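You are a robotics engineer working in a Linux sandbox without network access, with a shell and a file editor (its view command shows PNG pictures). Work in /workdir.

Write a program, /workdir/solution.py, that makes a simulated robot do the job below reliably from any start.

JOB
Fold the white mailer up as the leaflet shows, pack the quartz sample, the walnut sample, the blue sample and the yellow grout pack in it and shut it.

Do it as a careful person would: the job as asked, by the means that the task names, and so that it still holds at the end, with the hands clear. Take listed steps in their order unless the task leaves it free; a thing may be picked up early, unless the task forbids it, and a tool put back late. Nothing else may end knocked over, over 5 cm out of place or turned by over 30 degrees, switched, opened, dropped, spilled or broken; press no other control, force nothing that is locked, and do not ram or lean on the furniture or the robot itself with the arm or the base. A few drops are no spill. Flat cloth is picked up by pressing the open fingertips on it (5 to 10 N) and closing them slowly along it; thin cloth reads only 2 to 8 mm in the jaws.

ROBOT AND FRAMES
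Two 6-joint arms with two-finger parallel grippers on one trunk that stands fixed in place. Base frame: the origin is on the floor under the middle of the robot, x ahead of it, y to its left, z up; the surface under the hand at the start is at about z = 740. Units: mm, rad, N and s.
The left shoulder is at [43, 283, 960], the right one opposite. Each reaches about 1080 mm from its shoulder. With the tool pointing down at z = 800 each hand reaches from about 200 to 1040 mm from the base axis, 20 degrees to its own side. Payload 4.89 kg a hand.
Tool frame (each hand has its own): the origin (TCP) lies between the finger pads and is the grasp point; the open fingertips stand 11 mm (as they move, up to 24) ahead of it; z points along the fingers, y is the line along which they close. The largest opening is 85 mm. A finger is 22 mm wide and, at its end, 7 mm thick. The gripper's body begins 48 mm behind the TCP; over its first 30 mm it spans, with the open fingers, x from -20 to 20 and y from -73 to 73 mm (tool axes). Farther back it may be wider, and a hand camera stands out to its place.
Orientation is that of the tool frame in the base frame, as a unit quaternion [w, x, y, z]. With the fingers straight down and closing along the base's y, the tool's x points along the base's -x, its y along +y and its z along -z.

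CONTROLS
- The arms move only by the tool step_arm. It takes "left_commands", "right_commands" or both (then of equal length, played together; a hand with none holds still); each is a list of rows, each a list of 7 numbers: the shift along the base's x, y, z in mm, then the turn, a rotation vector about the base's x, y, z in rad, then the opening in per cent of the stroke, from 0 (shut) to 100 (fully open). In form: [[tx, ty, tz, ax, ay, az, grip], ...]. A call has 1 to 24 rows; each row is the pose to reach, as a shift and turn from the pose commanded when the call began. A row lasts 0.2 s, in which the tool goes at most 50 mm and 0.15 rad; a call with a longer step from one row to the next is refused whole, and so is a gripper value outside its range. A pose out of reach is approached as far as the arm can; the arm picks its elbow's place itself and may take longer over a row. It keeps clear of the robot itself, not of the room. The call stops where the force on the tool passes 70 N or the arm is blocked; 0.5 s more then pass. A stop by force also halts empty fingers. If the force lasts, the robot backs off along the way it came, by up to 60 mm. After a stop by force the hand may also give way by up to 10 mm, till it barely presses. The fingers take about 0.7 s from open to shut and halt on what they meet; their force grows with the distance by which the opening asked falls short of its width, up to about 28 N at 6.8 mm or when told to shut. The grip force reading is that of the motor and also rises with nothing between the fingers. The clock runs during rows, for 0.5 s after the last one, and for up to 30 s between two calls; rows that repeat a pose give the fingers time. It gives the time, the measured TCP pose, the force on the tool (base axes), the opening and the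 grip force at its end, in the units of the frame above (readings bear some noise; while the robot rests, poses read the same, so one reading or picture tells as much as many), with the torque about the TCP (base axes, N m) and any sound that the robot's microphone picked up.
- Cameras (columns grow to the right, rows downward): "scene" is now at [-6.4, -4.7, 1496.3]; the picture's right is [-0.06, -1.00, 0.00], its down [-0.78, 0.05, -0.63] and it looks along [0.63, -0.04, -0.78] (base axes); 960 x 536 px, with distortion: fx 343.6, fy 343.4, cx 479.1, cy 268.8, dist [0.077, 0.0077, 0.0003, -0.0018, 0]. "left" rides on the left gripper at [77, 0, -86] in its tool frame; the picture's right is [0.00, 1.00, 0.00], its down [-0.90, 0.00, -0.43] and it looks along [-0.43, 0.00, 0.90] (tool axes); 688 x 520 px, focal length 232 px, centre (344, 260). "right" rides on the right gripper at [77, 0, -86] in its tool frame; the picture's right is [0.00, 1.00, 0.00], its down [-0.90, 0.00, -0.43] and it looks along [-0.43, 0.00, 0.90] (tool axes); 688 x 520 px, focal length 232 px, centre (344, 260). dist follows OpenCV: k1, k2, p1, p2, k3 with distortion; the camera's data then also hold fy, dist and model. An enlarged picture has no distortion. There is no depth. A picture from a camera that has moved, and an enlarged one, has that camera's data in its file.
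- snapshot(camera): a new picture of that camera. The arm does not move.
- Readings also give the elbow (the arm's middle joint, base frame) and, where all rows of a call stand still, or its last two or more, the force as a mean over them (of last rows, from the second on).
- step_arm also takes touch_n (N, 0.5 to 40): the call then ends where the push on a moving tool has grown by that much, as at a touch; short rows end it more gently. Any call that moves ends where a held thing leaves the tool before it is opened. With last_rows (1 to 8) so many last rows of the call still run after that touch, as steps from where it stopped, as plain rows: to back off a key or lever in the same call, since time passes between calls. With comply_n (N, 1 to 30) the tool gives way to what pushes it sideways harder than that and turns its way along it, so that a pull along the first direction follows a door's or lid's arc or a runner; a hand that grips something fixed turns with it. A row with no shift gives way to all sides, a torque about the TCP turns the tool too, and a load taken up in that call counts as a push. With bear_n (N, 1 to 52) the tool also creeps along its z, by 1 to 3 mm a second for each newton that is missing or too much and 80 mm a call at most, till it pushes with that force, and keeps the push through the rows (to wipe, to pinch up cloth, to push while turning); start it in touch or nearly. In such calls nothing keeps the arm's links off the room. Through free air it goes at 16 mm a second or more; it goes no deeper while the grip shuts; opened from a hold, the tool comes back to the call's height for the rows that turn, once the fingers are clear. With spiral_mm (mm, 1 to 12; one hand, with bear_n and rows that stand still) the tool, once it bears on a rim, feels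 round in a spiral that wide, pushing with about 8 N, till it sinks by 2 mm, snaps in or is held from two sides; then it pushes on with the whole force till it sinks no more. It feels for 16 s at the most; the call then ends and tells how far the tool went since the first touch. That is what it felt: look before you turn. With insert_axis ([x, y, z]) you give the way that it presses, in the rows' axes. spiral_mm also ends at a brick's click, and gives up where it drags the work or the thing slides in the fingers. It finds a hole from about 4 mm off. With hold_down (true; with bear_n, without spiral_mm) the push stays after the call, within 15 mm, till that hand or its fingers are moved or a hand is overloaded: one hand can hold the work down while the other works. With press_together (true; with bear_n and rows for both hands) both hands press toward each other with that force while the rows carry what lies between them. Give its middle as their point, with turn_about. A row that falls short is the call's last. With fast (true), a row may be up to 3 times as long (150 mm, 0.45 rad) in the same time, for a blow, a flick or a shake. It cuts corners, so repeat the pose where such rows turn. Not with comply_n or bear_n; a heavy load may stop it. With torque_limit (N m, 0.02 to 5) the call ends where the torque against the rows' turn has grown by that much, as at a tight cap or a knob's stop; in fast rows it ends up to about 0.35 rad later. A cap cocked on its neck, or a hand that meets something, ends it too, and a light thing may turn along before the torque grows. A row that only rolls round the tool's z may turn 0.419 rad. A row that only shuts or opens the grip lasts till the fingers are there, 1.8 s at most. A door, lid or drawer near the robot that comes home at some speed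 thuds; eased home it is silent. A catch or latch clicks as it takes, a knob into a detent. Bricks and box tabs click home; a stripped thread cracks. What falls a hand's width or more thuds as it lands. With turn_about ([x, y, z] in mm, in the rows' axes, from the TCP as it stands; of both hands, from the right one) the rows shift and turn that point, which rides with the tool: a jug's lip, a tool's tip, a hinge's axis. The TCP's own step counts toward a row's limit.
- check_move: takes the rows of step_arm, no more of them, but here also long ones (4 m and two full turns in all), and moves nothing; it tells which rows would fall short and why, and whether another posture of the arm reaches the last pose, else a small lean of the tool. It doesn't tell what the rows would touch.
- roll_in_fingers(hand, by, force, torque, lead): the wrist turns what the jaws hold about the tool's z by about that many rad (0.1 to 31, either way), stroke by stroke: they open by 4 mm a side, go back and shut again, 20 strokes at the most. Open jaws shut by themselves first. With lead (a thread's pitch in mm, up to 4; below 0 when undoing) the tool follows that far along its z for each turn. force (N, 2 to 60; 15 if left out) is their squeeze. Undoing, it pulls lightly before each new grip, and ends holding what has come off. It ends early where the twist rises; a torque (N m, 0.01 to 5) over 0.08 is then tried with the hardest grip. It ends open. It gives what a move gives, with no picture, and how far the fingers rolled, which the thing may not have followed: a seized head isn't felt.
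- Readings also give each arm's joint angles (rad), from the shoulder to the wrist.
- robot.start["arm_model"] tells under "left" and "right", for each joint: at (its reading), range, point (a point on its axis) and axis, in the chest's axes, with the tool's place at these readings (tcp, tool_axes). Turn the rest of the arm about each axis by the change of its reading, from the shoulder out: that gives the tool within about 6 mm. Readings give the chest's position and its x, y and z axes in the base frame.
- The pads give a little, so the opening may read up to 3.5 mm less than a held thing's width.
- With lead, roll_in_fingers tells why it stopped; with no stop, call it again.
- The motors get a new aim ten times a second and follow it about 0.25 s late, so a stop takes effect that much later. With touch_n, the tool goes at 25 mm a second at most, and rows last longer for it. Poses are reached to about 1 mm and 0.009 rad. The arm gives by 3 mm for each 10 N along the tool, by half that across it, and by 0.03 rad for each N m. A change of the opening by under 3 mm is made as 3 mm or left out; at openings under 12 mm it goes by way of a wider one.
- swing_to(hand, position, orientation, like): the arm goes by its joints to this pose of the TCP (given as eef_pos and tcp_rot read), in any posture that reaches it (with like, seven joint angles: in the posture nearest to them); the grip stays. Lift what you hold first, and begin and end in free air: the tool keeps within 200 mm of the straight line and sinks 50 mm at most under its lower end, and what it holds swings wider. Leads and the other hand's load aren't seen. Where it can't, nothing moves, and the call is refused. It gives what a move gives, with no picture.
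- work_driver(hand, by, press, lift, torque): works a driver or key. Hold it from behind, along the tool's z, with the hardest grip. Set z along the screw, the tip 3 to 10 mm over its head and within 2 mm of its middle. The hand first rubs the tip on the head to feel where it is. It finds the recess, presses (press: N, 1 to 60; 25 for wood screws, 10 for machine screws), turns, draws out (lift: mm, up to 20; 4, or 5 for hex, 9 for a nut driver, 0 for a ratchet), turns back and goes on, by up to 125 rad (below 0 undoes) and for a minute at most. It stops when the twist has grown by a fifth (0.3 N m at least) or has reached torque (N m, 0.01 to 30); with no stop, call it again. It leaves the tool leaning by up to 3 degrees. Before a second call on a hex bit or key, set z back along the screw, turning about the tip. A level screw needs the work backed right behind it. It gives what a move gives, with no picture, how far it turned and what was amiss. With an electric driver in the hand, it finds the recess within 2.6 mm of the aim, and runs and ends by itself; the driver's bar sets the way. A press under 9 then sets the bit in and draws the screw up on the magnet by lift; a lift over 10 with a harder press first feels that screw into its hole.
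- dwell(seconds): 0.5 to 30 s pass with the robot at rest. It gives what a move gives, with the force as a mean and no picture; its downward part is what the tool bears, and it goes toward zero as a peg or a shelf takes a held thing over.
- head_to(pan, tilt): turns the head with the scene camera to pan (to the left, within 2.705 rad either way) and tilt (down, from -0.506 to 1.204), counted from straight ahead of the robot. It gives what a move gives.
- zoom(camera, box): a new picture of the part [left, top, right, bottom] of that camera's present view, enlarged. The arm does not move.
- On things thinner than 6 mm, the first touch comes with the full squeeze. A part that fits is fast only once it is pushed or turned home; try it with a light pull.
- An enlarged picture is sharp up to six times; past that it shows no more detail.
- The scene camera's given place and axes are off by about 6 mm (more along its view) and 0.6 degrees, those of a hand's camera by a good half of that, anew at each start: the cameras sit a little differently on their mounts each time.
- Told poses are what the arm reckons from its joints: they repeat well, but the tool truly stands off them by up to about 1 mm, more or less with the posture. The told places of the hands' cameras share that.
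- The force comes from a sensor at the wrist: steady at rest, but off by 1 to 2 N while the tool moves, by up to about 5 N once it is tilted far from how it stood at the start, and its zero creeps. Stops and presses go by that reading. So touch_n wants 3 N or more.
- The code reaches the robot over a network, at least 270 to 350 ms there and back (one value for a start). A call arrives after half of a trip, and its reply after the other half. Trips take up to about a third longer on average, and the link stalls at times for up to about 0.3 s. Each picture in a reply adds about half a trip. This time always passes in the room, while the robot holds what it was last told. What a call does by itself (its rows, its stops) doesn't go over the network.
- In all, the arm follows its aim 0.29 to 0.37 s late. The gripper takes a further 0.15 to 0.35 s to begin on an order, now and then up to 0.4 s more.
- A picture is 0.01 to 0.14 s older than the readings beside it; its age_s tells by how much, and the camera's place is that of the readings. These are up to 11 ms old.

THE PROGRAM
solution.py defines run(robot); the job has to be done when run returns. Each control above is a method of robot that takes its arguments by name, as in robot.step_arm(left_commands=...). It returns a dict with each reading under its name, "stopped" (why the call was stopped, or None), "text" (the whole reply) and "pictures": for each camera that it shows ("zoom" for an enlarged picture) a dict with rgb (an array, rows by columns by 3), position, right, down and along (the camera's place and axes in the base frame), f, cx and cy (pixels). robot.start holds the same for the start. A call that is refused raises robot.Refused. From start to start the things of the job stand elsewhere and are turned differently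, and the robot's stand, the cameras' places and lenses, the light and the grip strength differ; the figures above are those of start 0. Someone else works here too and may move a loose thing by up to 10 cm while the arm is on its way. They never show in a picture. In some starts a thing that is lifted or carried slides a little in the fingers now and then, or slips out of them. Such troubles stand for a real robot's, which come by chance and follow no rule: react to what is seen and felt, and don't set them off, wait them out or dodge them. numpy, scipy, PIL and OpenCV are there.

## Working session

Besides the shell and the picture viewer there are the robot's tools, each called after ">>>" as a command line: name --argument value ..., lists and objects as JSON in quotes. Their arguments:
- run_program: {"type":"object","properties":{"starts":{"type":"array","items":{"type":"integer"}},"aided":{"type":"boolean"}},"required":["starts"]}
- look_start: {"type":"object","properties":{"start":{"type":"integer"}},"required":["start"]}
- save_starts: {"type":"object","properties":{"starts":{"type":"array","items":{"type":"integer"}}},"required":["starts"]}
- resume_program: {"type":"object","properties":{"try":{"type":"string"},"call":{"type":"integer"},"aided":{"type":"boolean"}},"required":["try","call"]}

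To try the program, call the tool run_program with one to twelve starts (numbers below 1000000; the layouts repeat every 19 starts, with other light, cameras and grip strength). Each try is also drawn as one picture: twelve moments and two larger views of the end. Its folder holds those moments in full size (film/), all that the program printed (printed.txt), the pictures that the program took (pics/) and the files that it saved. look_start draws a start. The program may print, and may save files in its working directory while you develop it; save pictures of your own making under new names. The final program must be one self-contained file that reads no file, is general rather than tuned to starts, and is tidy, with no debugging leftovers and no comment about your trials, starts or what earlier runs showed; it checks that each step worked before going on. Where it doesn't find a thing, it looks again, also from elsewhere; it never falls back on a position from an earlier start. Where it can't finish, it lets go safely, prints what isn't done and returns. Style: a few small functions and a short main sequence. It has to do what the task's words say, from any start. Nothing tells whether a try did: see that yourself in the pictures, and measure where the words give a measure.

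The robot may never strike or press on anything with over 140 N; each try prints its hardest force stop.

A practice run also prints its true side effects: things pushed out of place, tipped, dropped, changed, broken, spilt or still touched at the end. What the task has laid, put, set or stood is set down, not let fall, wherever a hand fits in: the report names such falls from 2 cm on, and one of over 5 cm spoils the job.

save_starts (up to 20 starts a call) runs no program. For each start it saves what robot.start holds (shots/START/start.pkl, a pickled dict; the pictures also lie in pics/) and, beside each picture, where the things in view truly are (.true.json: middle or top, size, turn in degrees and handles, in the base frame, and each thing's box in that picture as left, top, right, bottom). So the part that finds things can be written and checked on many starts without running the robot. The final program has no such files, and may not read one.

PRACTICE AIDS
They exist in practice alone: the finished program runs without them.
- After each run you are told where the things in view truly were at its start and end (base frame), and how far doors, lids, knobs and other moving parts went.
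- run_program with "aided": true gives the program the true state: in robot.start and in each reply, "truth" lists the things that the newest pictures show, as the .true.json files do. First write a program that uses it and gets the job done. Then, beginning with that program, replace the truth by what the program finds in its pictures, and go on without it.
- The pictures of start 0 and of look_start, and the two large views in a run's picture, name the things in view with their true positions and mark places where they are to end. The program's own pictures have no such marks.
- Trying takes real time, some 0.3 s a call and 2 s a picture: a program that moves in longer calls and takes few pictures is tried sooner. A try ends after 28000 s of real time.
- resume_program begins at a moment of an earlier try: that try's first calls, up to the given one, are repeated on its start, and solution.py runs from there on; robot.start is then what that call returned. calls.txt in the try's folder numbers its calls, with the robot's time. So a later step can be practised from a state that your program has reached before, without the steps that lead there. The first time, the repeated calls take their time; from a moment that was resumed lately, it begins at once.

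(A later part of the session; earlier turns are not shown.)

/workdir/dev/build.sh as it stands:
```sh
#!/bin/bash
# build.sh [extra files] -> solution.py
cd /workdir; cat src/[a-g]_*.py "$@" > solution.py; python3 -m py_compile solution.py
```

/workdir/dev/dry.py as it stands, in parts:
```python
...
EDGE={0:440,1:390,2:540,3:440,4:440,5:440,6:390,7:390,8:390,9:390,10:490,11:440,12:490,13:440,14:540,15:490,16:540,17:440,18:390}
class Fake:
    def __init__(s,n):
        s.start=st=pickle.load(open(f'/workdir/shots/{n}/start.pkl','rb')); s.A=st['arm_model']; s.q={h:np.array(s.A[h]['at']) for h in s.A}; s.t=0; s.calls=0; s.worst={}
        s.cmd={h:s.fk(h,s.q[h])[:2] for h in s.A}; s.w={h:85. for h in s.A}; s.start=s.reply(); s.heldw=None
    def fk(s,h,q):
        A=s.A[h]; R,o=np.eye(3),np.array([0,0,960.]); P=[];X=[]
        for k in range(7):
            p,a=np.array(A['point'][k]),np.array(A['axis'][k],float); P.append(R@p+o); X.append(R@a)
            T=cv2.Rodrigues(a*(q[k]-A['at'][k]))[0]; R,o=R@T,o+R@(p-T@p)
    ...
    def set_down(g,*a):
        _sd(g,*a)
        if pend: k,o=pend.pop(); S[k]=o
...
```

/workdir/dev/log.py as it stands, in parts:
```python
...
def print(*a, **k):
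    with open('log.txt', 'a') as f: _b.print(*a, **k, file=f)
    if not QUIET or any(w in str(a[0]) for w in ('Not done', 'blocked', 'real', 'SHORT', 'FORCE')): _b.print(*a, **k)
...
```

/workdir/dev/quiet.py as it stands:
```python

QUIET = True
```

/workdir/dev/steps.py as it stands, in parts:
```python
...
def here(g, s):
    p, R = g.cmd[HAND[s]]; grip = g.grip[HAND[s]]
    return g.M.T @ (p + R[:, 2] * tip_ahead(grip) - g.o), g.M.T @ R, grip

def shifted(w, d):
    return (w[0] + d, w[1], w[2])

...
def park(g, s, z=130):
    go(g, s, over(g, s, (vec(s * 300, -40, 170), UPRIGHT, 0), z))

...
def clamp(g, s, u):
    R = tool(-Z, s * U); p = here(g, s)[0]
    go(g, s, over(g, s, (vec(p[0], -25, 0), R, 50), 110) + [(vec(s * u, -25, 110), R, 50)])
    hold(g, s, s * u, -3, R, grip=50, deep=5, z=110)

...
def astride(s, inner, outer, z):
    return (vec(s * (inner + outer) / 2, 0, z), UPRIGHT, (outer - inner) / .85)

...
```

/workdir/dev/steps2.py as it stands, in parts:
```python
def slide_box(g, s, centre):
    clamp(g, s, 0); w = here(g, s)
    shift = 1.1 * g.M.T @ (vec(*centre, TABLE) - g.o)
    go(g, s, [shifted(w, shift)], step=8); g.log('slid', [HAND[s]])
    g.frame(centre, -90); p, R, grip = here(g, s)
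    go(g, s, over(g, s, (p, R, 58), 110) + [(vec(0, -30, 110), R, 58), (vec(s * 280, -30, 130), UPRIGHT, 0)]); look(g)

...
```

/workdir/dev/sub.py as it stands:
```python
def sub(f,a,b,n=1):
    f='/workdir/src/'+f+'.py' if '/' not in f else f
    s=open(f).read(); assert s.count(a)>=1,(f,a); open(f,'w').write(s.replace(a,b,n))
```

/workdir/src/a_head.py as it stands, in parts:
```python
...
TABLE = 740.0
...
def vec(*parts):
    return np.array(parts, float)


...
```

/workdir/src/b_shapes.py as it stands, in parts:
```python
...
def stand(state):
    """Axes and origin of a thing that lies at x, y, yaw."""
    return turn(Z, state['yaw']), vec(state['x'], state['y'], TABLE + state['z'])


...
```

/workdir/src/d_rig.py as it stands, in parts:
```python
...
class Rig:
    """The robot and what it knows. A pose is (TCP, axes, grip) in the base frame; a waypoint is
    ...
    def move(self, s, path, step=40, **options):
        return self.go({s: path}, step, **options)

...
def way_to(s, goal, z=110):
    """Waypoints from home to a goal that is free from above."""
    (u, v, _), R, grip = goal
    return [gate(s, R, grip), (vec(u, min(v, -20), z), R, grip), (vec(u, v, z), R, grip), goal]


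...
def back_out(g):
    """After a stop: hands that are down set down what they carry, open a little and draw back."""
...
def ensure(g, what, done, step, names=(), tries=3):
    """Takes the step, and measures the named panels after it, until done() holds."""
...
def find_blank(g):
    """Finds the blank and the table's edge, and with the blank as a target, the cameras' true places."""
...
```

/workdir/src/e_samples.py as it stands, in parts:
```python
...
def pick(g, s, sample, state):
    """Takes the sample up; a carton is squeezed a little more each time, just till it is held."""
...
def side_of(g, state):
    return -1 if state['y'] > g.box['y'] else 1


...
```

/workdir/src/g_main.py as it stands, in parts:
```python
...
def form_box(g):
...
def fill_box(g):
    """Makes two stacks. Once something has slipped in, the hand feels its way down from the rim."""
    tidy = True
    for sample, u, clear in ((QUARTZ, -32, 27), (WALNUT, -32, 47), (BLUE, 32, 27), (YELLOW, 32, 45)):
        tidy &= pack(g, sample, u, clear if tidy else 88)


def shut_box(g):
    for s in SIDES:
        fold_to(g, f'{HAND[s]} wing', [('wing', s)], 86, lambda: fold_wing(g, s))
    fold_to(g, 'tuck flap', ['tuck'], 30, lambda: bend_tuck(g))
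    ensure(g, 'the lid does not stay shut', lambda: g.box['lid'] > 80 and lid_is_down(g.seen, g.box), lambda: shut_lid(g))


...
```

View /workdir/runs/042_start27/film.png

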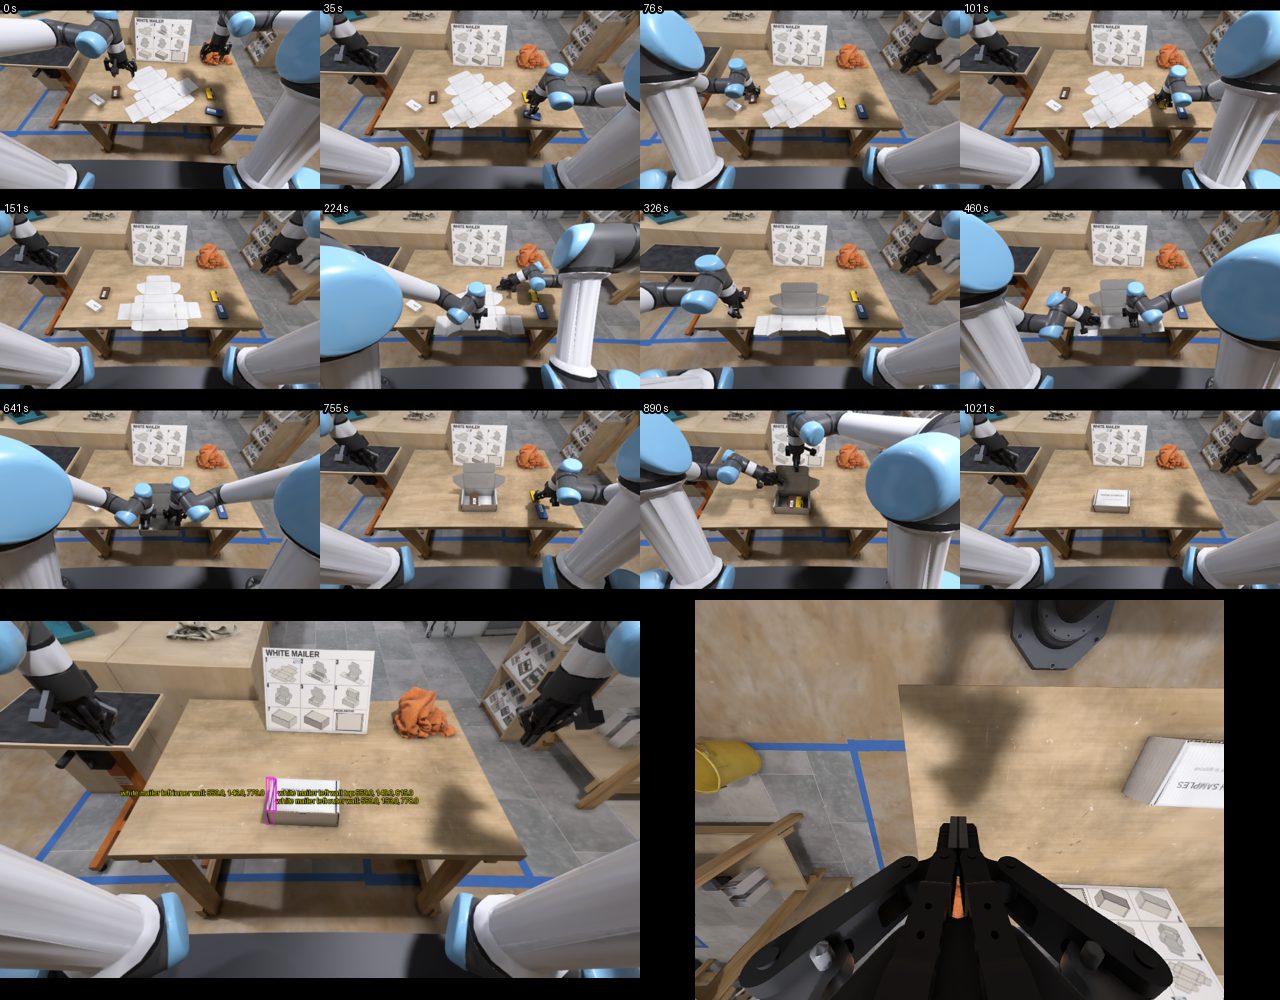

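```bash
cd /workdir; cp -r src dev/src_042; cat dev/sub.py; cat > /tmp/ed.py <<'EOF'
import sys; sys.path.insert(0,'/workdir/dev')
from sub import sub
sub('a_head','from collections import defaultdict\n','from collections import defaultdict\nfrom contextlib import suppress\n')
sub('f_fold','''def slide_box(g, x, s=1):
    clamp(g, s, 0)
    M, o = stand(g.box)
    g.move(s, [shifted(g.here(s), 1.04 * M.T @ (vec(x, 0, TABLE) - o))], step=8)
    g.box.update(x=x, y=0)
''','''def slide_box(g, x, y):
    """Slides the box by the side wall that leads."""
    s = side_of(g, {'y': y})
    around, held = (shifted(astride(s, 104.5 - half, 104.5 + half, 55), -12 * V) for half in (18, 0))
    g.move(s, way_to(s, around))
    g.move(s, [held] * 5)
    g.box.update(x=x, y=y, yaw=g.edge['yaw'])
    g.move(s, [held], step=8)
    g.move(s, [held] + [around] * 4)


def place_box(g, y=0):
    """Stands the folded box wholly on the table, at y."""
    x = max(560, g.edge['x'] + 80)
    ensure(g, 'the box could not be slid into place', lambda: np.hypot(g.box['x'] - x, g.box['y'] - y) < 20,
           lambda: slide_box(g, x, y))
''')
sub('e_samples','''        s = side_of(g, state)
        try:
            pick(g, s, sample, state)
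            set_down(g, sample, s, [(s * 200''','''        s = side_of(g, state)
        place_box(g, s * max(0, 260 + s * state['y']))
        try:
            pick(g, s, sample, state)
            set_down(g, sample, s, [(s * 200''')
sub('e_samples','''    """Lays the sample in the box at u. Gives False where it slipped from the fingers into the box."""''',
'''    """Lays the sample in the box at u; the box first makes way if the hand has no room beside it.
    Gives False where the sample slipped from the fingers into the box."""''')
sub('g_main','''    x = max(560, g.edge['x'] + 80)
    ensure(g, 'the box could not be slid onto the table', lambda: abs(g.box['x'] - x) < 15, lambda: slide_box(g, x))
''','''    place_box(g)
''')
sub('g_main','''def shut_box(g):
''','''def shut_box(g):
    place_box(g)
''')
sub('g_main','''    g = Rig(robot)
    try:
        find_blank(g)
        form_box(g)
        fill_box(g)
        shut_box(g)
    except (Failed, Blocked) as why:
        print(f'Not done: {why}.')
        back_out(g)
        park(g)''','''    g = Rig(robot)
    to_do = {find_blank: 'finding the blank', form_box: 'folding it up', fill_box: 'packing', shut_box: 'shutting the lid'}
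    try:
        for step in list(to_do):
            step(g)
            del to_do[step]
    except (Failed, Blocked, robot.Refused) as why:
        print(f'Not done: {", ".join(to_do.values())} ({why}).')
        with suppress(Blocked, robot.Refused):
            back_out(g)
            park(g)''')
EOF
python3 /tmp/ed.py; grep -n "clamp(" src/*.py; sed -i 's/^class Fake:/class Fake:\n    Refused=ZeroDivisionError/' dev/dry.py; time python3 dev/dry.py 1 15 16
```

```text
def sub(f,a,b,n=1):
    f='/workdir/src/'+f+'.py' if '/' not in f else f
    s=open(f).read(); assert s.count(a)>=1,(f,a); open(f,'w').write(s.replace(a,b,n))
src/d_rig.py:217:def clamp(g, s, u=70):
src/f_fold.py:90:        clamp(g, -s, 10)
src/f_fold.py:143:    clamp(g, -s)
src/f_fold.py:158:    clamp(g, -s)
src/f_fold.py:216:    clamp(g, -s)
start 1 edge 390 time 854 calls 249
start 15 edge 490 time 817 calls 232
    ('short right', 'find_blank', 'run') (132, [877.0, 13.0, 924.0], [0.3, 1.4, 0.0, 0.0, 1.2, 1.6, -0.3])
start 16 edge 540 time 814 calls 230
real	0m22.143s
user	0m22.003s
sys	0m0.136s
```

```bash
cd /workdir; dev/build.sh dev/log.py dev/quiet.py
```

```text
(no output)
```

>>> run_program --starts '[27,100,101,102,103,104,105,106,107,108,109,110]' --aided true

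```text
start 27: the program ran to its end; ended at 1002 s after 339 calls; force stops 0; side effects: none; picture: runs/043_start27/film.png
truly, at the start (base frame, mm): white mailer middle [574.0, -14.0, 741.0], turned -56.0 degrees; quartz sample middle [535.0, 418.0, 750.0], turned -125.0 degrees; white mailer inside top [578.0, -12.0, 743.0], turned -56.0 degrees; walnut sample middle [608.0, 314.0, 749.0], turned -172.0 degrees; blue sample middle [465.0, -325.0, 749.0], turned 75.0 degrees; yellow grout pack middle [610.0, -323.0, 749.0], turned -178.0 degrees; white mailer left back ear middle [582.0, 155.0, 741.0], turned to 0.0 degrees (shut 90.0, open 0.0); white mailer right inner wall middle [701.0, -199.0, 741.0], turned to 0.0 degrees (shut 90.0, open 0.0); white mailer left wall top middle [470.0, 138.0, 741.0], turned to 0.0 degrees (shut 90.0, open 0.0); white mailer left inner wall middle [448.0, 171.0, 741.0], turned to 0.0 degrees (shut 90.0, open 0.0); white mailer left outer wall middle [492.0, 106.0, 741.0], turned to -0.0 degrees (shut 90.0, open 0.0); white mailer right wall top middle [679.0, -167.0, 741.0], turned to 0.0 degrees (shut 90.0, open 0.0); white mailer right front ear middle [567.0, -183.0, 741.0], turned to -0.0 degrees (shut 90.0, open 0.0); white mailer right outer wall middle [656.0, -134.0, 741.0], turned to -0.0 degrees (shut 90.0, open 0.0); white mailer left lid wing middle [673.0, 205.0, 741.0], turned to 0.0 degrees (shut 90.0, open 0.0); white mailer left front ear middle [414.0, 40.0, 741.0], turned to -0.0 degrees (shut 90.0, open 0.0)
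truly, at the end (base frame, mm): white mailer middle [564.0, 1.0, 741.0], turned -91.0 degrees; walnut sample middle [568.0, 36.0, 772.0], turned 178.0 degrees
truly, parts that move: white mailer left back ear turns from 90 (shut) to 0 (open) degrees: 0 at the start, -30.3 to 147.3 on the way, 89.6 at the end; white mailer right inner wall turns from 90 (shut) to 0 (open) degrees: 0 at the start, 0 to 105.6 on the way, 87 at the end; white mailer left wall top turns from 90 (shut) to 0 (open) degrees: 0 at the start, -0.3 to 98.7 on the way, 92.5 at the end; white mailer left inner wall turns from 90 (shut) to 0 (open) degrees: 0 at the start, 0 to 108.6 on the way, 86.9 at the end; white mailer left outer wall turns from 90 (shut) to 0 (open) degrees: -0 at the start, -0.1 to 90.4 on the way, 89.6 at the end; white mailer right wall top turns from 90 (shut) to 0 (open) degrees: 0 at the start, -0.1 to 99.7 on the way, 92.4 at the end; white mailer right front ear turns from 90 (shut) to 0 (open) degrees: -0 at the start, -45.7 to 154.7 on the way, 89.6 at the end; white mailer right outer wall turns from 90 (shut) to 0 (open) degrees: -0 at the start, -0 to 90.3 on the way, 89.6 at the end
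  [23] blocked: b stopped in row 7 (right hand): the held thing [ 240. -273.   33.] 39.3 2.2
  [276] blocked: y stopped in row 7 (right hand): the held thing [227.   1.  34.] 40.8 2.3
real 4283

start 100: the program ran to its end; ended at 923 s after 295 calls; force stops 0; side effects: none; picture: runs/043_start100/film.png
truly, at the start (base frame, mm): white mailer middle [619.0, 35.0, 741.0], turned -84.0 degrees; quartz sample middle [554.0, 470.0, 750.0], turned 164.0 degrees; white mailer inside top [623.0, 36.0, 743.0], turned -84.0 degrees; walnut sample middle [667.0, 422.0, 749.0], turned -102.0 degrees; blue sample middle [557.0, -345.0, 749.0], turned 65.0 degrees; yellow grout pack middle [688.0, -289.0, 749.0], turned -49.0 degrees; white mailer left inner wall middle [595.0, 258.0, 741.0], turned to 0.0 degrees (shut 90.0, open 0.0); white mailer left wall top middle [599.0, 219.0, 741.0], turned to 0.0 degrees (shut 90.0, open 0.0); white mailer left outer wall middle [604.0, 180.0, 741.0], turned to -0.0 degrees (shut 90.0, open 0.0); white mailer right front ear middle [531.0, -109.0, 741.0], turned to -0.0 degrees (shut 90.0, open 0.0); white mailer right inner wall middle [642.0, -187.0, 741.0], turned to 0.0 degrees (shut 90.0, open 0.0); white mailer left front ear middle [503.0, 159.0, 741.0], turned to -0.0 degrees (shut 90.0, open 0.0); white mailer right wall top middle [638.0, -148.0, 741.0], turned to 0.0 degrees (shut 90.0, open 0.0); white mailer right outer wall middle [634.0, -109.0, 741.0], turned to -0.0 degrees (shut 90.0, open 0.0); white mailer left back ear middle [706.0, 180.0, 741.0], turned to 0.0 degrees (shut 90.0, open 0.0); white mailer front wall middle [516.0, 25.0, 741.0], turned to 0.0 degrees (shut 90.0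, open 0.0)
truly, at the end (base frame, mm): white mailer middle [568.0, 0.0, 741.0], turned -90.0 degrees; walnut sample middle [573.0, 34.0, 772.0], turned -179.0 degrees
truly, parts that move: white mailer left inner wall turns from 90 (shut) to 0 (open) degrees: 0 at the start, 0 to 108.5 on the way, 86.8 at the end; white mailer left wall top turns from 90 (shut) to 0 (open) degrees: 0 at the start, -0.3 to 99.4 on the way, 92.7 at the end; white mailer left outer wall turns from 90 (shut) to 0 (open) degrees: -0 at the start, -0.1 to 90.3 on the way, 89.6 at the end; white mailer right front ear turns from 90 (shut) to 0 (open) degrees: -0 at the start, -41.1 to 150.5 on the way, 89.6 at the end; white mailer right inner wall turns from 90 (shut) to 0 (open) degrees: 0 at the start, 0 to 108.3 on the way, 86.3 at the end; white mailer left front ear turns from 90 (shut) to 0 (open) degrees: -0 at the start, -41.1 to 145.9 on the way, 89.6 at the end; white mailer right wall top turns from 90 (shut) to 0 (open) degrees: 0 at the start, -0.1 to 99.6 on the way, 93.2 at the end; white mailer right outer wall turns from 90 (shut) to 0 (open) degrees: -0 at the start, -0 to 90.2 on the way, 89.6 at the end
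real 4000

start 101: the program ran to its end; ended at 925 s after 305 calls; force stops 0; side effects: none; picture: runs/043_start101/film.png
truly, at the start (base frame, mm): white mailer middle [617.0, -96.0, 741.0], turned -60.0 degrees; quartz sample middle [522.0, 283.0, 750.0], turned 104.0 degrees; white mailer inside top [621.0, -94.0, 743.0], turned -60.0 degrees; walnut sample middle [643.0, 224.0, 749.0], turned -108.0 degrees; blue sample middle [478.0, -509.0, 749.0], turned -153.0 degrees; yellow grout pack middle [582.0, -374.0, 749.0], turned 99.0 degrees; white mailer right front ear middle [598.0, -264.0, 741.0], turned to -0.0 degrees (shut 90.0, open 0.0); white mailer right inner wall middle [731.0, -289.0, 741.0], turned to 0.0 degrees (shut 90.0, open 0.0); white mailer right wall top middle [711.0, -255.0, 741.0], turned to 0.0 degrees (shut 90.0, open 0.0); white mailer right outer wall middle [691.0, -221.0, 741.0], turned to -0.0 degrees (shut 90.0, open 0.0); white mailer front wall middle [529.0, -148.0, 741.0], turned to 0.0 degrees (shut 90.0, open 0.0); white mailer left wall top middle [523.0, 64.0, 741.0], turned to 0.0 degrees (shut 90.0, open 0.0); white mailer left inner wall middle [504.0, 98.0, 741.0], turned to 0.0 degrees (shut 90.0, open 0.0); white mailer left outer wall middle [544.0, 29.0, 741.0], turned to -0.0 degrees (shut 90.0, open 0.0); white mailer left back ear middle [636.0, 72.0, 741.0], turned to 0.0 degrees (shut 90.0, open 0.0); white mailer left front ear middle [461.0, -31.0, 741.0], turned to -0.0 degrees (shut 90.0, open 0.0)
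truly, at the end (base frame, mm): white mailer middle [566.0, -1.0, 741.0], turned -90.0 degrees; walnut sample middle [573.0, 34.0, 772.0], turned 180.0 degrees
truly, parts that move: white mailer right front ear turns from 90 (shut) to 0 (open) degrees: -0 at the start, -39.3 to 150.3 on the way, 89.6 at the end; white mailer right inner wall turns from 90 (shut) to 0 (open) degrees: 0 at the start, 0 to 107.9 on the way, 85.5 at the end; white mailer right wall top turns from 90 (shut) to 0 (open) degrees: 0 at the start, -0.1 to 99.6 on the way, 93.9 at the end; white mailer right outer wall turns from 90 (shut) to 0 (open) degrees: -0 at the start, -0 to 90.3 on the way, 89.7 at the end; white mailer front wall turns from 90 (shut) to 0 (open) degrees: 0 at the start, 0 to 149.9 on the way, 89.3 at the end; white mailer left wall top turns from 90 (shut) to 0 (open) degrees: 0 at the start, -0.3 to 99 on the way, 90.2 at the end; white mailer left inner wall turns from 90 (shut) to 0 (open) degrees: 0 at the start, 0 to 109.4 on the way, 89.2 at the end; white mailer left outer wall turns from 90 (shut) to 0 (open) degrees: -0 at the start, -0 to 90.4 on the way, 89.6 at the end
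real 4047

start 102: the program ran to its end; ended at 975 s after 316 calls; force stops 0; side effects: none; picture: runs/043_start102/film.png
truly, at the start (base frame, mm): white mailer middle [590.0, -5.0, 741.0], turned -109.0 degrees; quartz sample middle [515.0, 307.0, 750.0], turned 68.0 degrees; white mailer inside top [594.0, -6.0, 743.0], turned -109.0 degrees; walnut sample middle [650.0, 315.0, 749.0], turned -90.0 degrees; blue sample middle [476.0, -389.0, 749.0], turned 62.0 degrees; yellow grout pack middle [638.0, -374.0, 749.0], turned -44.0 degrees; white mailer right inner wall middle [516.0, -217.0, 741.0], turned to 0.0 degrees (shut 90.0, open 0.0); white mailer right wall top middle [529.0, -179.0, 741.0], turned to 0.0 degrees (shut 90.0, open 0.0); white mailer right outer wall middle [542.0, -142.0, 741.0], turned to -0.0 degrees (shut 90.0, open 0.0); white mailer right back ear middle [641.0, -166.0, 741.0], turned to 0.0 degrees (shut 90.0, open 0.0); white mailer right front ear middle [449.0, -99.0, 741.0], turned to -0.0 degrees (shut 90.0, open 0.0); white mailer left front ear middle [539.0, 156.0, 741.0], turned to -0.0 degrees (shut 90.0, open 0.0); white mailer left inner wall middle [664.0, 206.0, 741.0], turned to 0.0 degrees (shut 90.0, open 0.0); white mailer left wall top middle [651.0, 169.0, 741.0], turned to 0.0 degrees (shut 90.0, open 0.0); white mailer left outer wall middle [638.0, 132.0, 741.0], turned to -0.0 degrees (shut 90.0, open 0.0); white mailer right lid wing middle [742.0, -191.0, 741.0], turned to 0.0 degrees (shut 90.0, open 0.0)
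truly, at the end (base frame, mm): white mailer middle [572.0, 2.0, 741.0], turned -90.0 degrees; walnut sample middle [576.0, 37.0, 772.0], turned 180.0 degrees
truly, parts that move: white mailer right inner wall turns from 90 (shut) to 0 (open) degrees: 0 at the start, 0 to 107.8 on the way, 91.6 at the end; white mailer right wall top turns from 90 (shut) to 0 (open) degrees: 0 at the start, 0 to 99.6 on the way, 87.8 at the end; white mailer right outer wall turns from 90 (shut) to 0 (open) degrees: -0 at the start, -0 to 90.3 on the way, 89.6 at the end; white mailer right back ear turns from 90 (shut) to 0 (open) degrees: 0 at the start, -31.1 to 146.4 on the way, 89.6 at the end; white mailer right front ear turns from 90 (shut) to 0 (open) degrees: -0 at the start, -37.9 to 148 on the way, 89.6 at the end; white mailer left front ear turns from 90 (shut) to 0 (open) degrees: -0 at the start, -37.9 to 144.8 on the way, 89.6 at the end; white mailer left inner wall turns from 90 (shut) to 0 (open) degrees: 0 at the start, 0 to 108.7 on the way, 90.5 at the end; white mailer left wall top turns from 90 (shut) to 0 (open) degrees: 0 at the start, -0.3 to 98.4 on the way, 88.9 at the end
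real 4352

start 103: the program ran to its end; ended at 969 s after 314 calls; force stops 0; side effects: none; picture: runs/043_start103/film.png
truly, at the start (base frame, mm): white mailer middle [574.0, -14.0, 741.0], turned -56.0 degrees; quartz sample middle [535.0, 418.0, 750.0], turned -125.0 degrees; white mailer inside top [578.0, -12.0, 743.0], turned -56.0 degrees; walnut sample middle [608.0, 314.0, 749.0], turned -172.0 degrees; blue sample middle [465.0, -325.0, 749.0], turned 75.0 degrees; yellow grout pack middle [610.0, -323.0, 749.0], turned -178.0 degrees; white mailer left lid wing middle [673.0, 205.0, 741.0], turned to 0.0 degrees (shut 90.0, open 0.0); white mailer left back ear middle [582.0, 155.0, 741.0], turned to 0.0 degrees (shut 90.0, open 0.0); white mailer tuck flap middle [824.0, 157.0, 741.0], turned to 0.0 degrees (shut 90.0, open 0.0); white mailer lid middle [743.0, 101.0, 741.0], turned to 0.0 degrees (shut 90.0, open 0.0); white mailer right front ear middle [567.0, -183.0, 741.0], turned to -0.0 degrees (shut 90.0, open 0.0); white mailer right wall top middle [679.0, -167.0, 741.0], turned to 0.0 degrees (shut 90.0, open 0.0); white mailer right outer wall middle [656.0, -134.0, 741.0], turned to -0.0 degrees (shut 90.0, open 0.0); white mailer right inner wall middle [701.0, -199.0, 741.0], turned to 0.0 degrees (shut 90.0, open 0.0); white mailer back wall middle [660.0, 44.0, 741.0], turned to -0.0 degrees (shut 90.0, open 0.0); white mailer right back ear middle [735.0, -68.0, 741.0], turned to 0.0 degrees (shut 90.0, open 0.0)
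truly, at the end (base frame, mm): white mailer middle [570.0, 0.0, 741.0], turned -91.0 degrees; walnut sample middle [575.0, 36.0, 772.0], turned 179.0 degrees
truly, parts that move: white mailer left lid wing turns from 90 (shut) to 0 (open) degrees: 0 at the start, 0 to 159.2 on the way, 93 at the end; white mailer left back ear turns from 90 (shut) to 0 (open) degrees: 0 at the start, -30.9 to 145.1 on the way, 89.6 at the end; white mailer tuck flap turns from 90 (shut) to 0 (open) degrees: 0 at the start, 0 to 113.6 on the way, 88.7 at the end; white mailer lid turns from 90 (shut) to 0 (open) degrees: 0 at the start, -1.3 to 91 on the way, 91 at the end; white mailer right front ear turns from 90 (shut) to 0 (open) degrees: -0 at the start, -40.9 to 149.6 on the way, 89.6 at the end; white mailer right wall top turns from 90 (shut) to 0 (open) degrees: 0 at the start, -0.1 to 99.7 on the way, 94.3 at the end; white mailer right outer wall turns from 90 (shut) to 0 (open) degrees: -0 at the start, -0 to 90.3 on the way, 89.7 at the end; white mailer right inner wall turns from 90 (shut) to 0 (open) degrees: 0 at the start, 0 to 107.8 on the way, 85.1 at the end
real 4383

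start 104: the program ran to its end; ended at 846 s after 276 calls; force stops 0; side effects: none; picture: runs/043_start104/film.png
truly, at the start (base frame, mm): white mailer middle [563.0, -84.0, 741.0], turned -90.0 degrees; quartz sample middle [493.0, 273.0, 750.0], turned 173.0 degrees; white mailer inside top [567.0, -84.0, 743.0], turned -90.0 degrees; walnut sample middle [645.0, 254.0, 749.0], turned -9.0 degrees; blue sample middle [500.0, -523.0, 749.0], turned -114.0 degrees; yellow grout pack middle [641.0, -453.0, 749.0], turned 64.0 degrees; white mailer right inner wall middle [564.0, -309.0, 741.0], turned to 0.0 degrees (shut 90.0, open 0.0); white mailer right wall top middle [564.0, -269.0, 741.0], turned to 0.0 degrees (shut 90.0, open 0.0); white mailer left outer wall middle [563.0, 61.0, 741.0], turned to -0.0 degrees (shut 90.0, open 0.0); white mailer left wall top middle [562.0, 100.0, 741.0], turned to 0.0 degrees (shut 90.0, open 0.0); white mailer right front ear middle [462.0, -220.0, 741.0], turned to -0.0 degrees (shut 90.0, open 0.0); white mailer right outer wall middle [564.0, -229.0, 741.0], turned to -0.0 degrees (shut 90.0, open 0.0); white mailer left inner wall middle [562.0, 140.0, 741.0], turned to 0.0 degrees (shut 90.0, open 0.0); white mailer left front ear middle [461.0, 50.0, 741.0], turned to -0.0 degrees (shut 90.0, open 0.0); white mailer left back ear middle [664.0, 51.0, 741.0], turned to 0.0 degrees (shut 90.0, open 0.0); white mailer right back ear middle [665.0, -219.0, 741.0], turned to 0.0 degrees (shut 90.0, open 0.0)
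truly, at the end (base frame, mm): white mailer middle [567.0, 2.0, 741.0], turned -89.0 degrees; walnut sample middle [573.0, 34.0, 772.0], turned 0.0 degrees
truly, parts that move: white mailer right inner wall turns from 90 (shut) to 0 (open) degrees: 0 at the start, 0 to 108.4 on the way, 85.7 at the end; white mailer right wall top turns from 90 (shut) to 0 (open) degrees: 0 at the start, 0 to 99.7 on the way, 93.8 at the end; white mailer left outer wall turns from 90 (shut) to 0 (open) degrees: -0 at the start, -0 to 90.4 on the way, 89.6 at the end; white mailer left wall top turns from 90 (shut) to 0 (open) degrees: 0 at the start, -0.3 to 91.8 on the way, 87.2 at the end; white mailer right front ear turns from 90 (shut) to 0 (open) degrees: -0 at the start, -43.6 to 148.5 on the way, 89.6 at the end; white mailer right outer wall turns from 90 (shut) to 0 (open) degrees: -0 at the start, -0 to 90.3 on the way, 89.6 at the end; white mailer left inner wall turns from 90 (shut) to 0 (open) degrees: 0 at the start, 0 to 109.7 on the way, 92.2 at the end; white mailer left front ear turns from 90 (shut) to 0 (open) degrees: -0 at the start, -43.6 to 146.1 on the way, 89.6 at the end
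real 3852

start 105: the program ran to its end; ended at 903 s after 291 calls; force stops 0; side effects: none; picture: runs/043_start105/film.png
truly, at the start (base frame, mm): white mailer middle [675.0, -125.0, 741.0], turned -112.0 degrees; quartz sample middle [571.0, 233.0, 750.0], turned -47.0 degrees; white mailer inside top [679.0, -127.0, 743.0], turned -112.0 degrees; walnut sample middle [704.0, 205.0, 749.0], turned -120.0 degrees; blue sample middle [637.0, -506.0, 749.0], turned -31.0 degrees; yellow grout pack middle [747.0, -471.0, 749.0], turned -92.0 degrees; white mailer left front ear middle [631.0, 38.0, 741.0], turned to -0.0 degrees (shut 90.0, open 0.0); white mailer left inner wall middle [759.0, 83.0, 741.0], turned to 0.0 degrees (shut 90.0, open 0.0); white mailer left wall top middle [744.0, 46.0, 741.0], turned to 0.0 degrees (shut 90.0, open 0.0); white mailer left outer wall middle [729.0, 9.0, 741.0], turned to -0.0 degrees (shut 90.0, open 0.0); white mailer front wall middle [580.0, -87.0, 741.0], turned to 0.0 degrees (shut 90.0, open 0.0); white mailer left back ear middle [820.0, -38.0, 741.0], turned to 0.0 degrees (shut 90.0, open 0.0); white mailer right inner wall middle [591.0, -333.0, 741.0], turned to 0.0 degrees (shut 90.0, open 0.0); white mailer right wall top middle [606.0, -297.0, 741.0], turned to 0.0 degrees (shut 90.0, open 0.0); white mailer right outer wall middle [621.0, -260.0, 741.0], turned to -0.0 degrees (shut 90.0, open 0.0); white mailer right back ear middle [719.0, -289.0, 741.0], turned to 0.0 degrees (shut 90.0, open 0.0)
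truly, at the end (base frame, mm): white mailer middle [576.0, 0.0, 741.0], turned -90.0 degrees; walnut sample middle [582.0, 35.0, 772.0], turned 180.0 degrees
truly, parts that move: white mailer left front ear turns from 90 (shut) to 0 (open) degrees: -0 at the start, -35 to 147.7 on the way, 89.6 at the end; white mailer left inner wall turns from 90 (shut) to 0 (open) degrees: 0 at the start, 0 to 109.8 on the way, 89.4 at the end; white mailer left wall top turns from 90 (shut) to 0 (open) degrees: 0 at the start, -0.3 to 99.1 on the way, 90 at the end; white mailer left outer wall turns from 90 (shut) to 0 (open) degrees: -0 at the start, -0 to 90.3 on the way, 89.6 at the end; white mailer front wall turns from 90 (shut) to 0 (open) degrees: 0 at the start, 0 to 148.9 on the way, 89.3 at the end; white mailer left back ear turns from 90 (shut) to 0 (open) degrees: 0 at the start, -28.7 to 145.8 on the way, 89.6 at the end; white mailer right inner wall turns from 90 (shut) to 0 (open) degrees: 0 at the start, 0 to 108.2 on the way, 92.3 at the end; white mailer right wall top turns from 90 (shut) to 0 (open) degrees: 0 at the start, 0 to 98.7 on the way, 87.1 at the end
real 3936

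start 106: the program ran to its end; ended at 915 s after 306 calls; force stops 0; side effects: none; picture: runs/043_start106/film.png
truly, at the start (base frame, mm): white mailer middle [588.0, -12.0, 741.0], turned -74.0 degrees; quartz sample middle [517.0, 412.0, 750.0], turned 94.0 degrees; white mailer inside top [592.0, -11.0, 743.0], turned -74.0 degrees; walnut sample middle [651.0, 298.0, 749.0], turned 8.0 degrees; blue sample middle [620.0, -416.0, 749.0], turned -23.0 degrees; yellow grout pack middle [665.0, -315.0, 749.0], turned -26.0 degrees; white mailer right inner wall middle [651.0, -227.0, 741.0], turned to 0.0 degrees (shut 90.0, open 0.0); white mailer right front ear middle [528.0, -170.0, 741.0], turned to -0.0 degrees (shut 90.0, open 0.0); white mailer right wall top middle [640.0, -189.0, 741.0], turned to 0.0 degrees (shut 90.0, open 0.0); white mailer right outer wall middle [628.0, -151.0, 741.0], turned to -0.0 degrees (shut 90.0, open 0.0); white mailer left back ear middle [648.0, 146.0, 741.0], turned to 0.0 degrees (shut 90.0, open 0.0); white mailer left inner wall middle [525.0, 203.0, 741.0], turned to 0.0 degrees (shut 90.0, open 0.0); white mailer left lid wing middle [750.0, 165.0, 741.0], turned to 0.0 degrees (shut 90.0, open 0.0); white mailer left wall top middle [536.0, 166.0, 741.0], turned to 0.0 degrees (shut 90.0, open 0.0); white mailer left outer wall middle [547.0, 127.0, 741.0], turned to -0.0 degrees (shut 90.0, open 0.0); white mailer right back ear middle [723.0, -113.0, 741.0], turned to 0.0 degrees (shut 90.0, open 0.0)
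truly, at the end (base frame, mm): white mailer middle [568.0, -1.0, 741.0], turned -92.0 degrees; walnut sample middle [574.0, 34.0, 772.0], turned -2.0 degrees
truly, parts that move: white mailer right inner wall turns from 90 (shut) to 0 (open) degrees: 0 at the start, 0 to 109.1 on the way, 85 at the end; white mailer right front ear turns from 90 (shut) to 0 (open) degrees: -0 at the start, -36.1 to 149.9 on the way, 89.6 at the end; white mailer right wall top turns from 90 (shut) to 0 (open) degrees: 0 at the start, -0.1 to 99.9 on the way, 94.4 at the end; white mailer right outer wall turns from 90 (shut) to 0 (open) degrees: -0 at the start, -0 to 90.3 on the way, 89.7 at the end; white mailer left back ear turns from 90 (shut) to 0 (open) degrees: 0 at the start, -30.8 to 145.2 on the way, 89.6 at the end; white mailer left inner wall turns from 90 (shut) to 0 (open) degrees: 0 at the start, 0 to 108.7 on the way, 87 at the end; white mailer left lid wing turns from 90 (shut) to 0 (open) degrees: 0 at the start, 0 to 159 on the way, 92.6 at the end; white mailer left wall top turns from 90 (shut) to 0 (open) degrees: 0 at the start, -0.3 to 99 on the way, 92.4 at the end
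  blocked: it is no longer there
real 3891

start 107: the program ran to its end; ended at 934 s after 312 calls; force stops 0; side effects: none; picture: runs/043_start107/film.png
truly, at the start (base frame, mm): white mailer middle [689.0, 62.0, 741.0], turned -70.0 degrees; quartz sample middle [616.0, 412.0, 750.0], turned -137.0 degrees; white mailer inside top [693.0, 64.0, 743.0], turned -70.0 degrees; walnut sample middle [721.0, 419.0, 749.0], turned -98.0 degrees; blue sample middle [597.0, -299.0, 749.0], turned 153.0 degrees; yellow grout pack middle [726.0, -287.0, 749.0], turned 112.0 degrees; white mailer right front ear middle [641.0, -100.0, 741.0], turned to -0.0 degrees (shut 90.0, open 0.0); white mailer left inner wall middle [611.0, 272.0, 741.0], turned to 0.0 degrees (shut 90.0, open 0.0); white mailer left wall top middle [625.0, 236.0, 741.0], turned to 0.0 degrees (shut 90.0, open 0.0); white mailer front wall middle [593.0, 27.0, 741.0], turned to 0.0 degrees (shut 90.0, open 0.0); white mailer left back ear middle [738.0, 224.0, 741.0], turned to 0.0 degrees (shut 90.0, open 0.0); white mailer left outer wall middle [639.0, 198.0, 741.0], turned to -0.0 degrees (shut 90.0, open 0.0); white mailer left lid wing middle [838.0, 250.0, 741.0], turned to 0.0 degrees (shut 90.0, open 0.0); white mailer right outer wall middle [740.0, -74.0, 741.0], turned to -0.0 degrees (shut 90.0, open 0.0); white mailer right wall top middle [754.0, -111.0, 741.0], turned to 0.0 degrees (shut 90.0, open 0.0); white mailer right inner wall middle [767.0, -148.0, 741.0], turned to 0.0 degrees (shut 90.0, open 0.0)
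truly, at the end (base frame, mm): white mailer middle [581.0, 0.0, 741.0], turned -90.0 degrees; walnut sample middle [586.0, 35.0, 772.0], turned 179.0 degrees
truly, parts that move: white mailer right front ear turns from 90 (shut) to 0 (open) degrees: -0 at the start, -38.1 to 161.3 on the way, 89.6 at the end; white mailer left inner wall turns from 90 (shut) to 0 (open) degrees: 0 at the start, 0 to 109.5 on the way, 91.9 at the end; white mailer left wall top turns from 90 (shut) to 0 (open) degrees: 0 at the start, -0.3 to 94.8 on the way, 87.5 at the end; white mailer front wall turns from 90 (shut) to 0 (open) degrees: 0 at the start, 0 to 149.6 on the way, 89.3 at the end; white mailer left back ear turns from 90 (shut) to 0 (open) degrees: 0 at the start, -28.5 to 144.6 on the way, 89.6 at the end; white mailer left outer wall turns from 90 (shut) to 0 (open) degrees: -0 at the start, -0 to 90.3 on the way, 89.6 at the end; white mailer left lid wing turns from 90 (shut) to 0 (open) degrees: 0 at the start, 0 to 157.6 on the way, 91.9 at the end; white mailer right outer wall turns from 90 (shut) to 0 (open) degrees: -0 at the start, -0 to 90.4 on the way, 89.6 at the end
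  blocked: stopped in row 3 (left hand): the held thing left the tool; 
real 4192

start 108: the program ran to its end; ended at 894 s after 287 calls; force stops 0; side effects: none; picture: runs/043_start108/film.png
truly, at the start (base frame, mm): white mailer middle [609.0, -73.0, 741.0], turned -84.0 degrees; quartz sample middle [556.0, 274.0, 750.0], turned -25.0 degrees; white mailer inside top [613.0, -73.0, 743.0], turned -84.0 degrees; walnut sample middle [690.0, 244.0, 749.0], turned -165.0 degrees; blue sample middle [583.0, -443.0, 749.0], turned 47.0 degrees; yellow grout pack middle [688.0, -421.0, 749.0], turned 108.0 degrees; white mailer left inner wall middle [584.0, 150.0, 741.0], turned to 0.0 degrees (shut 90.0, open 0.0); white mailer right inner wall middle [633.0, -296.0, 741.0], turned to 0.0 degrees (shut 90.0, open 0.0); white mailer left wall top middle [588.0, 110.0, 741.0], turned to 0.0 degrees (shut 90.0, open 0.0); white mailer right wall top middle [629.0, -257.0, 741.0], turned to 0.0 degrees (shut 90.0, open 0.0); white mailer left outer wall middle [592.0, 71.0, 741.0], turned to -0.0 degrees (shut 90.0, open 0.0); white mailer right outer wall middle [625.0, -217.0, 741.0], turned to -0.0 degrees (shut 90.0, open 0.0); white mailer left back ear middle [695.0, 72.0, 741.0], turned to 0.0 degrees (shut 90.0, open 0.0); white mailer right back ear middle [725.0, -196.0, 741.0], turned to 0.0 degrees (shut 90.0, open 0.0); white mailer right front ear middle [522.0, -219.0, 741.0], turned to -0.0 degrees (shut 90.0, open 0.0); white mailer left front ear middle [492.0, 50.0, 741.0], turned to -0.0 degrees (shut 90.0, open 0.0)
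truly, at the end (base frame, mm): white mailer middle [567.0, -1.0, 741.0], turned -88.0 degrees; walnut sample middle [573.0, 34.0, 772.0], turned -179.0 degrees
truly, parts that move: white mailer left inner wall turns from 90 (shut) to 0 (open) degrees: 0 at the start, 0 to 108.7 on the way, 88.5 at the end; white mailer right inner wall turns from 90 (shut) to 0 (open) degrees: 0 at the start, 0 to 108.6 on the way, 84.8 at the end; white mailer left wall top turns from 90 (shut) to 0 (open) degrees: 0 at the start, -0.3 to 99.4 on the way, 90.9 at the end; white mailer right wall top turns from 90 (shut) to 0 (open) degrees: 0 at the start, 0 to 99.7 on the way, 94.6 at the end; white mailer left outer wall turns from 90 (shut) to 0 (open) degrees: -0 at the start, -0.2 to 90.3 on the way, 89.6 at the end; white mailer right outer wall turns from 90 (shut) to 0 (open) degrees: -0 at the start, -0 to 90.3 on the way, 89.7 at the end; white mailer left back ear turns from 90 (shut) to 0 (open) degrees: 0 at the start, -30.1 to 146.1 on the way, 89.6 at the end; white mailer right back ear turns from 90 (shut) to 0 (open) degrees: 0 at the start, -30.1 to 143.4 on the way, 89.6 at the end
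real 3879

start 109: the program ran to its end; ended at 922 s after 307 calls; force stops 0; side effects: none; picture: runs/043_start109/film.png
truly, at the start (base frame, mm): white mailer middle [703.0, 12.0, 741.0], turned -103.0 degrees; quartz sample middle [618.0, 391.0, 750.0], turned 19.0 degrees; white mailer inside top [707.0, 11.0, 743.0], turned -103.0 degrees; walnut sample middle [780.0, 336.0, 749.0], turned 36.0 degrees; blue sample middle [620.0, -335.0, 749.0], turned -5.0 degrees; yellow grout pack middle [756.0, -356.0, 749.0], turned -53.0 degrees; white mailer left front ear middle [634.0, 166.0, 741.0], turned to -0.0 degrees (shut 90.0, open 0.0); white mailer right inner wall middle [653.0, -207.0, 741.0], turned to 0.0 degrees (shut 90.0, open 0.0); white mailer right wall top middle [662.0, -169.0, 741.0], turned to 0.0 degrees (shut 90.0, open 0.0); white mailer right outer wall middle [671.0, -130.0, 741.0], turned to -0.0 degrees (shut 90.0, open 0.0); white mailer left wall top middle [744.0, 192.0, 741.0], turned to 0.0 degrees (shut 90.0, open 0.0); white mailer left inner wall middle [753.0, 230.0, 741.0], turned to 0.0 degrees (shut 90.0, open 0.0); white mailer left outer wall middle [735.0, 153.0, 741.0], turned to -0.0 degrees (shut 90.0, open 0.0); white mailer right back ear middle [772.0, -143.0, 741.0], turned to 0.0 degrees (shut 90.0, open 0.0); white mailer front wall middle [603.0, 34.0, 741.0], turned to 0.0 degrees (shut 90.0, open 0.0); white mailer right front ear middle [574.0, -97.0, 741.0], turned to -0.0 degrees (shut 90.0, open 0.0)
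truly, at the end (base frame, mm): white mailer middle [629.0, 1.0, 741.0], turned -92.0 degrees; walnut sample middle [635.0, 36.0, 772.0], turned -2.0 degrees
truly, parts that move: white mailer left front ear turns from 90 (shut) to 0 (open) degrees: -0 at the start, -35.8 to 145.6 on the way, 89.6 at the end; white mailer right inner wall turns from 90 (shut) to 0 (open) degrees: 0 at the start, 0 to 108.4 on the way, 88.5 at the end; white mailer right wall top turns from 90 (shut) to 0 (open) degrees: 0 at the start, 0 to 99.8 on the way, 91 at the end; white mailer right outer wall turns from 90 (shut) to 0 (open) degrees: -0 at the start, -0 to 90.3 on the way, 89.6 at the end; white mailer left wall top turns from 90 (shut) to 0 (open) degrees: 0 at the start, -0.3 to 95.2 on the way, 87.9 at the end; white mailer left inner wall turns from 90 (shut) to 0 (open) degrees: 0 at the start, 0 to 109.1 on the way, 91.5 at the end; white mailer left outer wall turns from 90 (shut) to 0 (open) degrees: -0 at the start, -0.1 to 90.3 on the way, 89.6 at the end; white mailer right back ear turns from 90 (shut) to 0 (open) degrees: 0 at the start, -28.5 to 145.6 on the way, 89.6 at the end
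real 3916

start 110: the program ran to its end; ended at 986 s after 323 calls; force stops 0; side effects: none; picture: runs/043_start110/film.png
truly, at the start (base frame, mm): white mailer middle [720.0, 68.0, 741.0], turned -52.0 degrees; quartz sample middle [599.0, 407.0, 750.0], turned 34.0 degrees; white mailer inside top [723.0, 71.0, 743.0], turned -52.0 degrees; walnut sample middle [744.0, 410.0, 749.0], turned -112.0 degrees; blue sample middle [579.0, -279.0, 749.0], turned 155.0 degrees; yellow grout pack middle [729.0, -280.0, 749.0], turned -167.0 degrees; white mailer left inner wall middle [582.0, 245.0, 741.0], turned to 0.0 degrees (shut 90.0, open 0.0); white mailer left wall top middle [606.0, 214.0, 741.0], turned to 0.0 degrees (shut 90.0, open 0.0); white mailer left outer wall middle [630.0, 182.0, 741.0], turned to -0.0 degrees (shut 90.0, open 0.0); white mailer left front ear middle [556.0, 112.0, 741.0], turned to -0.0 degrees (shut 90.0, open 0.0); white mailer left back ear middle [717.0, 237.0, 741.0], turned to 0.0 degrees (shut 90.0, open 0.0); white mailer left lid wing middle [804.0, 293.0, 741.0], turned to 0.0 degrees (shut 90.0, open 0.0); white mailer front wall middle [639.0, 5.0, 741.0], turned to 0.0 degrees (shut 90.0, open 0.0); white mailer back wall middle [801.0, 132.0, 741.0], turned to -0.0 degrees (shut 90.0, open 0.0); white mailer right front ear middle [723.0, -101.0, 741.0], turned to -0.0 degrees (shut 90.0, open 0.0); white mailer lid middle [881.0, 194.0, 741.0], turned to 0.0 degrees (shut 90.0, open 0.0)
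truly, at the end (base frame, mm): white mailer middle [574.0, 2.0, 741.0], turned -89.0 degrees; walnut sample middle [581.0, 39.0, 772.0], turned -180.0 degrees
truly, parts that move: white mailer left inner wall turns from 90 (shut) to 0 (open) degrees: 0 at the start, 0 to 108.5 on the way, 89.6 at the end; white mailer left wall top turns from 90 (shut) to 0 (open) degrees: 0 at the start, -0.2 to 98.2 on the way, 89.9 at the end; white mailer left outer wall turns from 90 (shut) to 0 (open) degrees: -0 at the start, -0.1 to 90.1 on the way, 89.6 at the end; white mailer left front ear turns from 90 (shut) to 0 (open) degrees: -0 at the start, -39 to 144.1 on the way, 89.6 at the end; white mailer left back ear turns from 90 (shut) to 0 (open) degrees: 0 at the start, -28.6 to 145.7 on the way, 89.6 at the end; white mailer left lid wing turns from 90 (shut) to 0 (open) degrees: 0 at the start, 0 to 159.5 on the way, 93.1 at the end; white mailer front wall turns from 90 (shut) to 0 (open) degrees: 0 at the start, 0 to 149.9 on the way, 89.3 at the end; white mailer back wall turns from 90 (shut) to 0 (open) degrees: -0 at the start, -1.2 to 148.5 on the way, 91 at the end
  [5] SHORT right [-16.0, -21.0, 6.0] at [148.0, 65.0, 166.0]
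  [256] blocked: b stopped in row 6 (right hand): the held thing [267.   4.  34.] 39.2 1.9
real 4312
```

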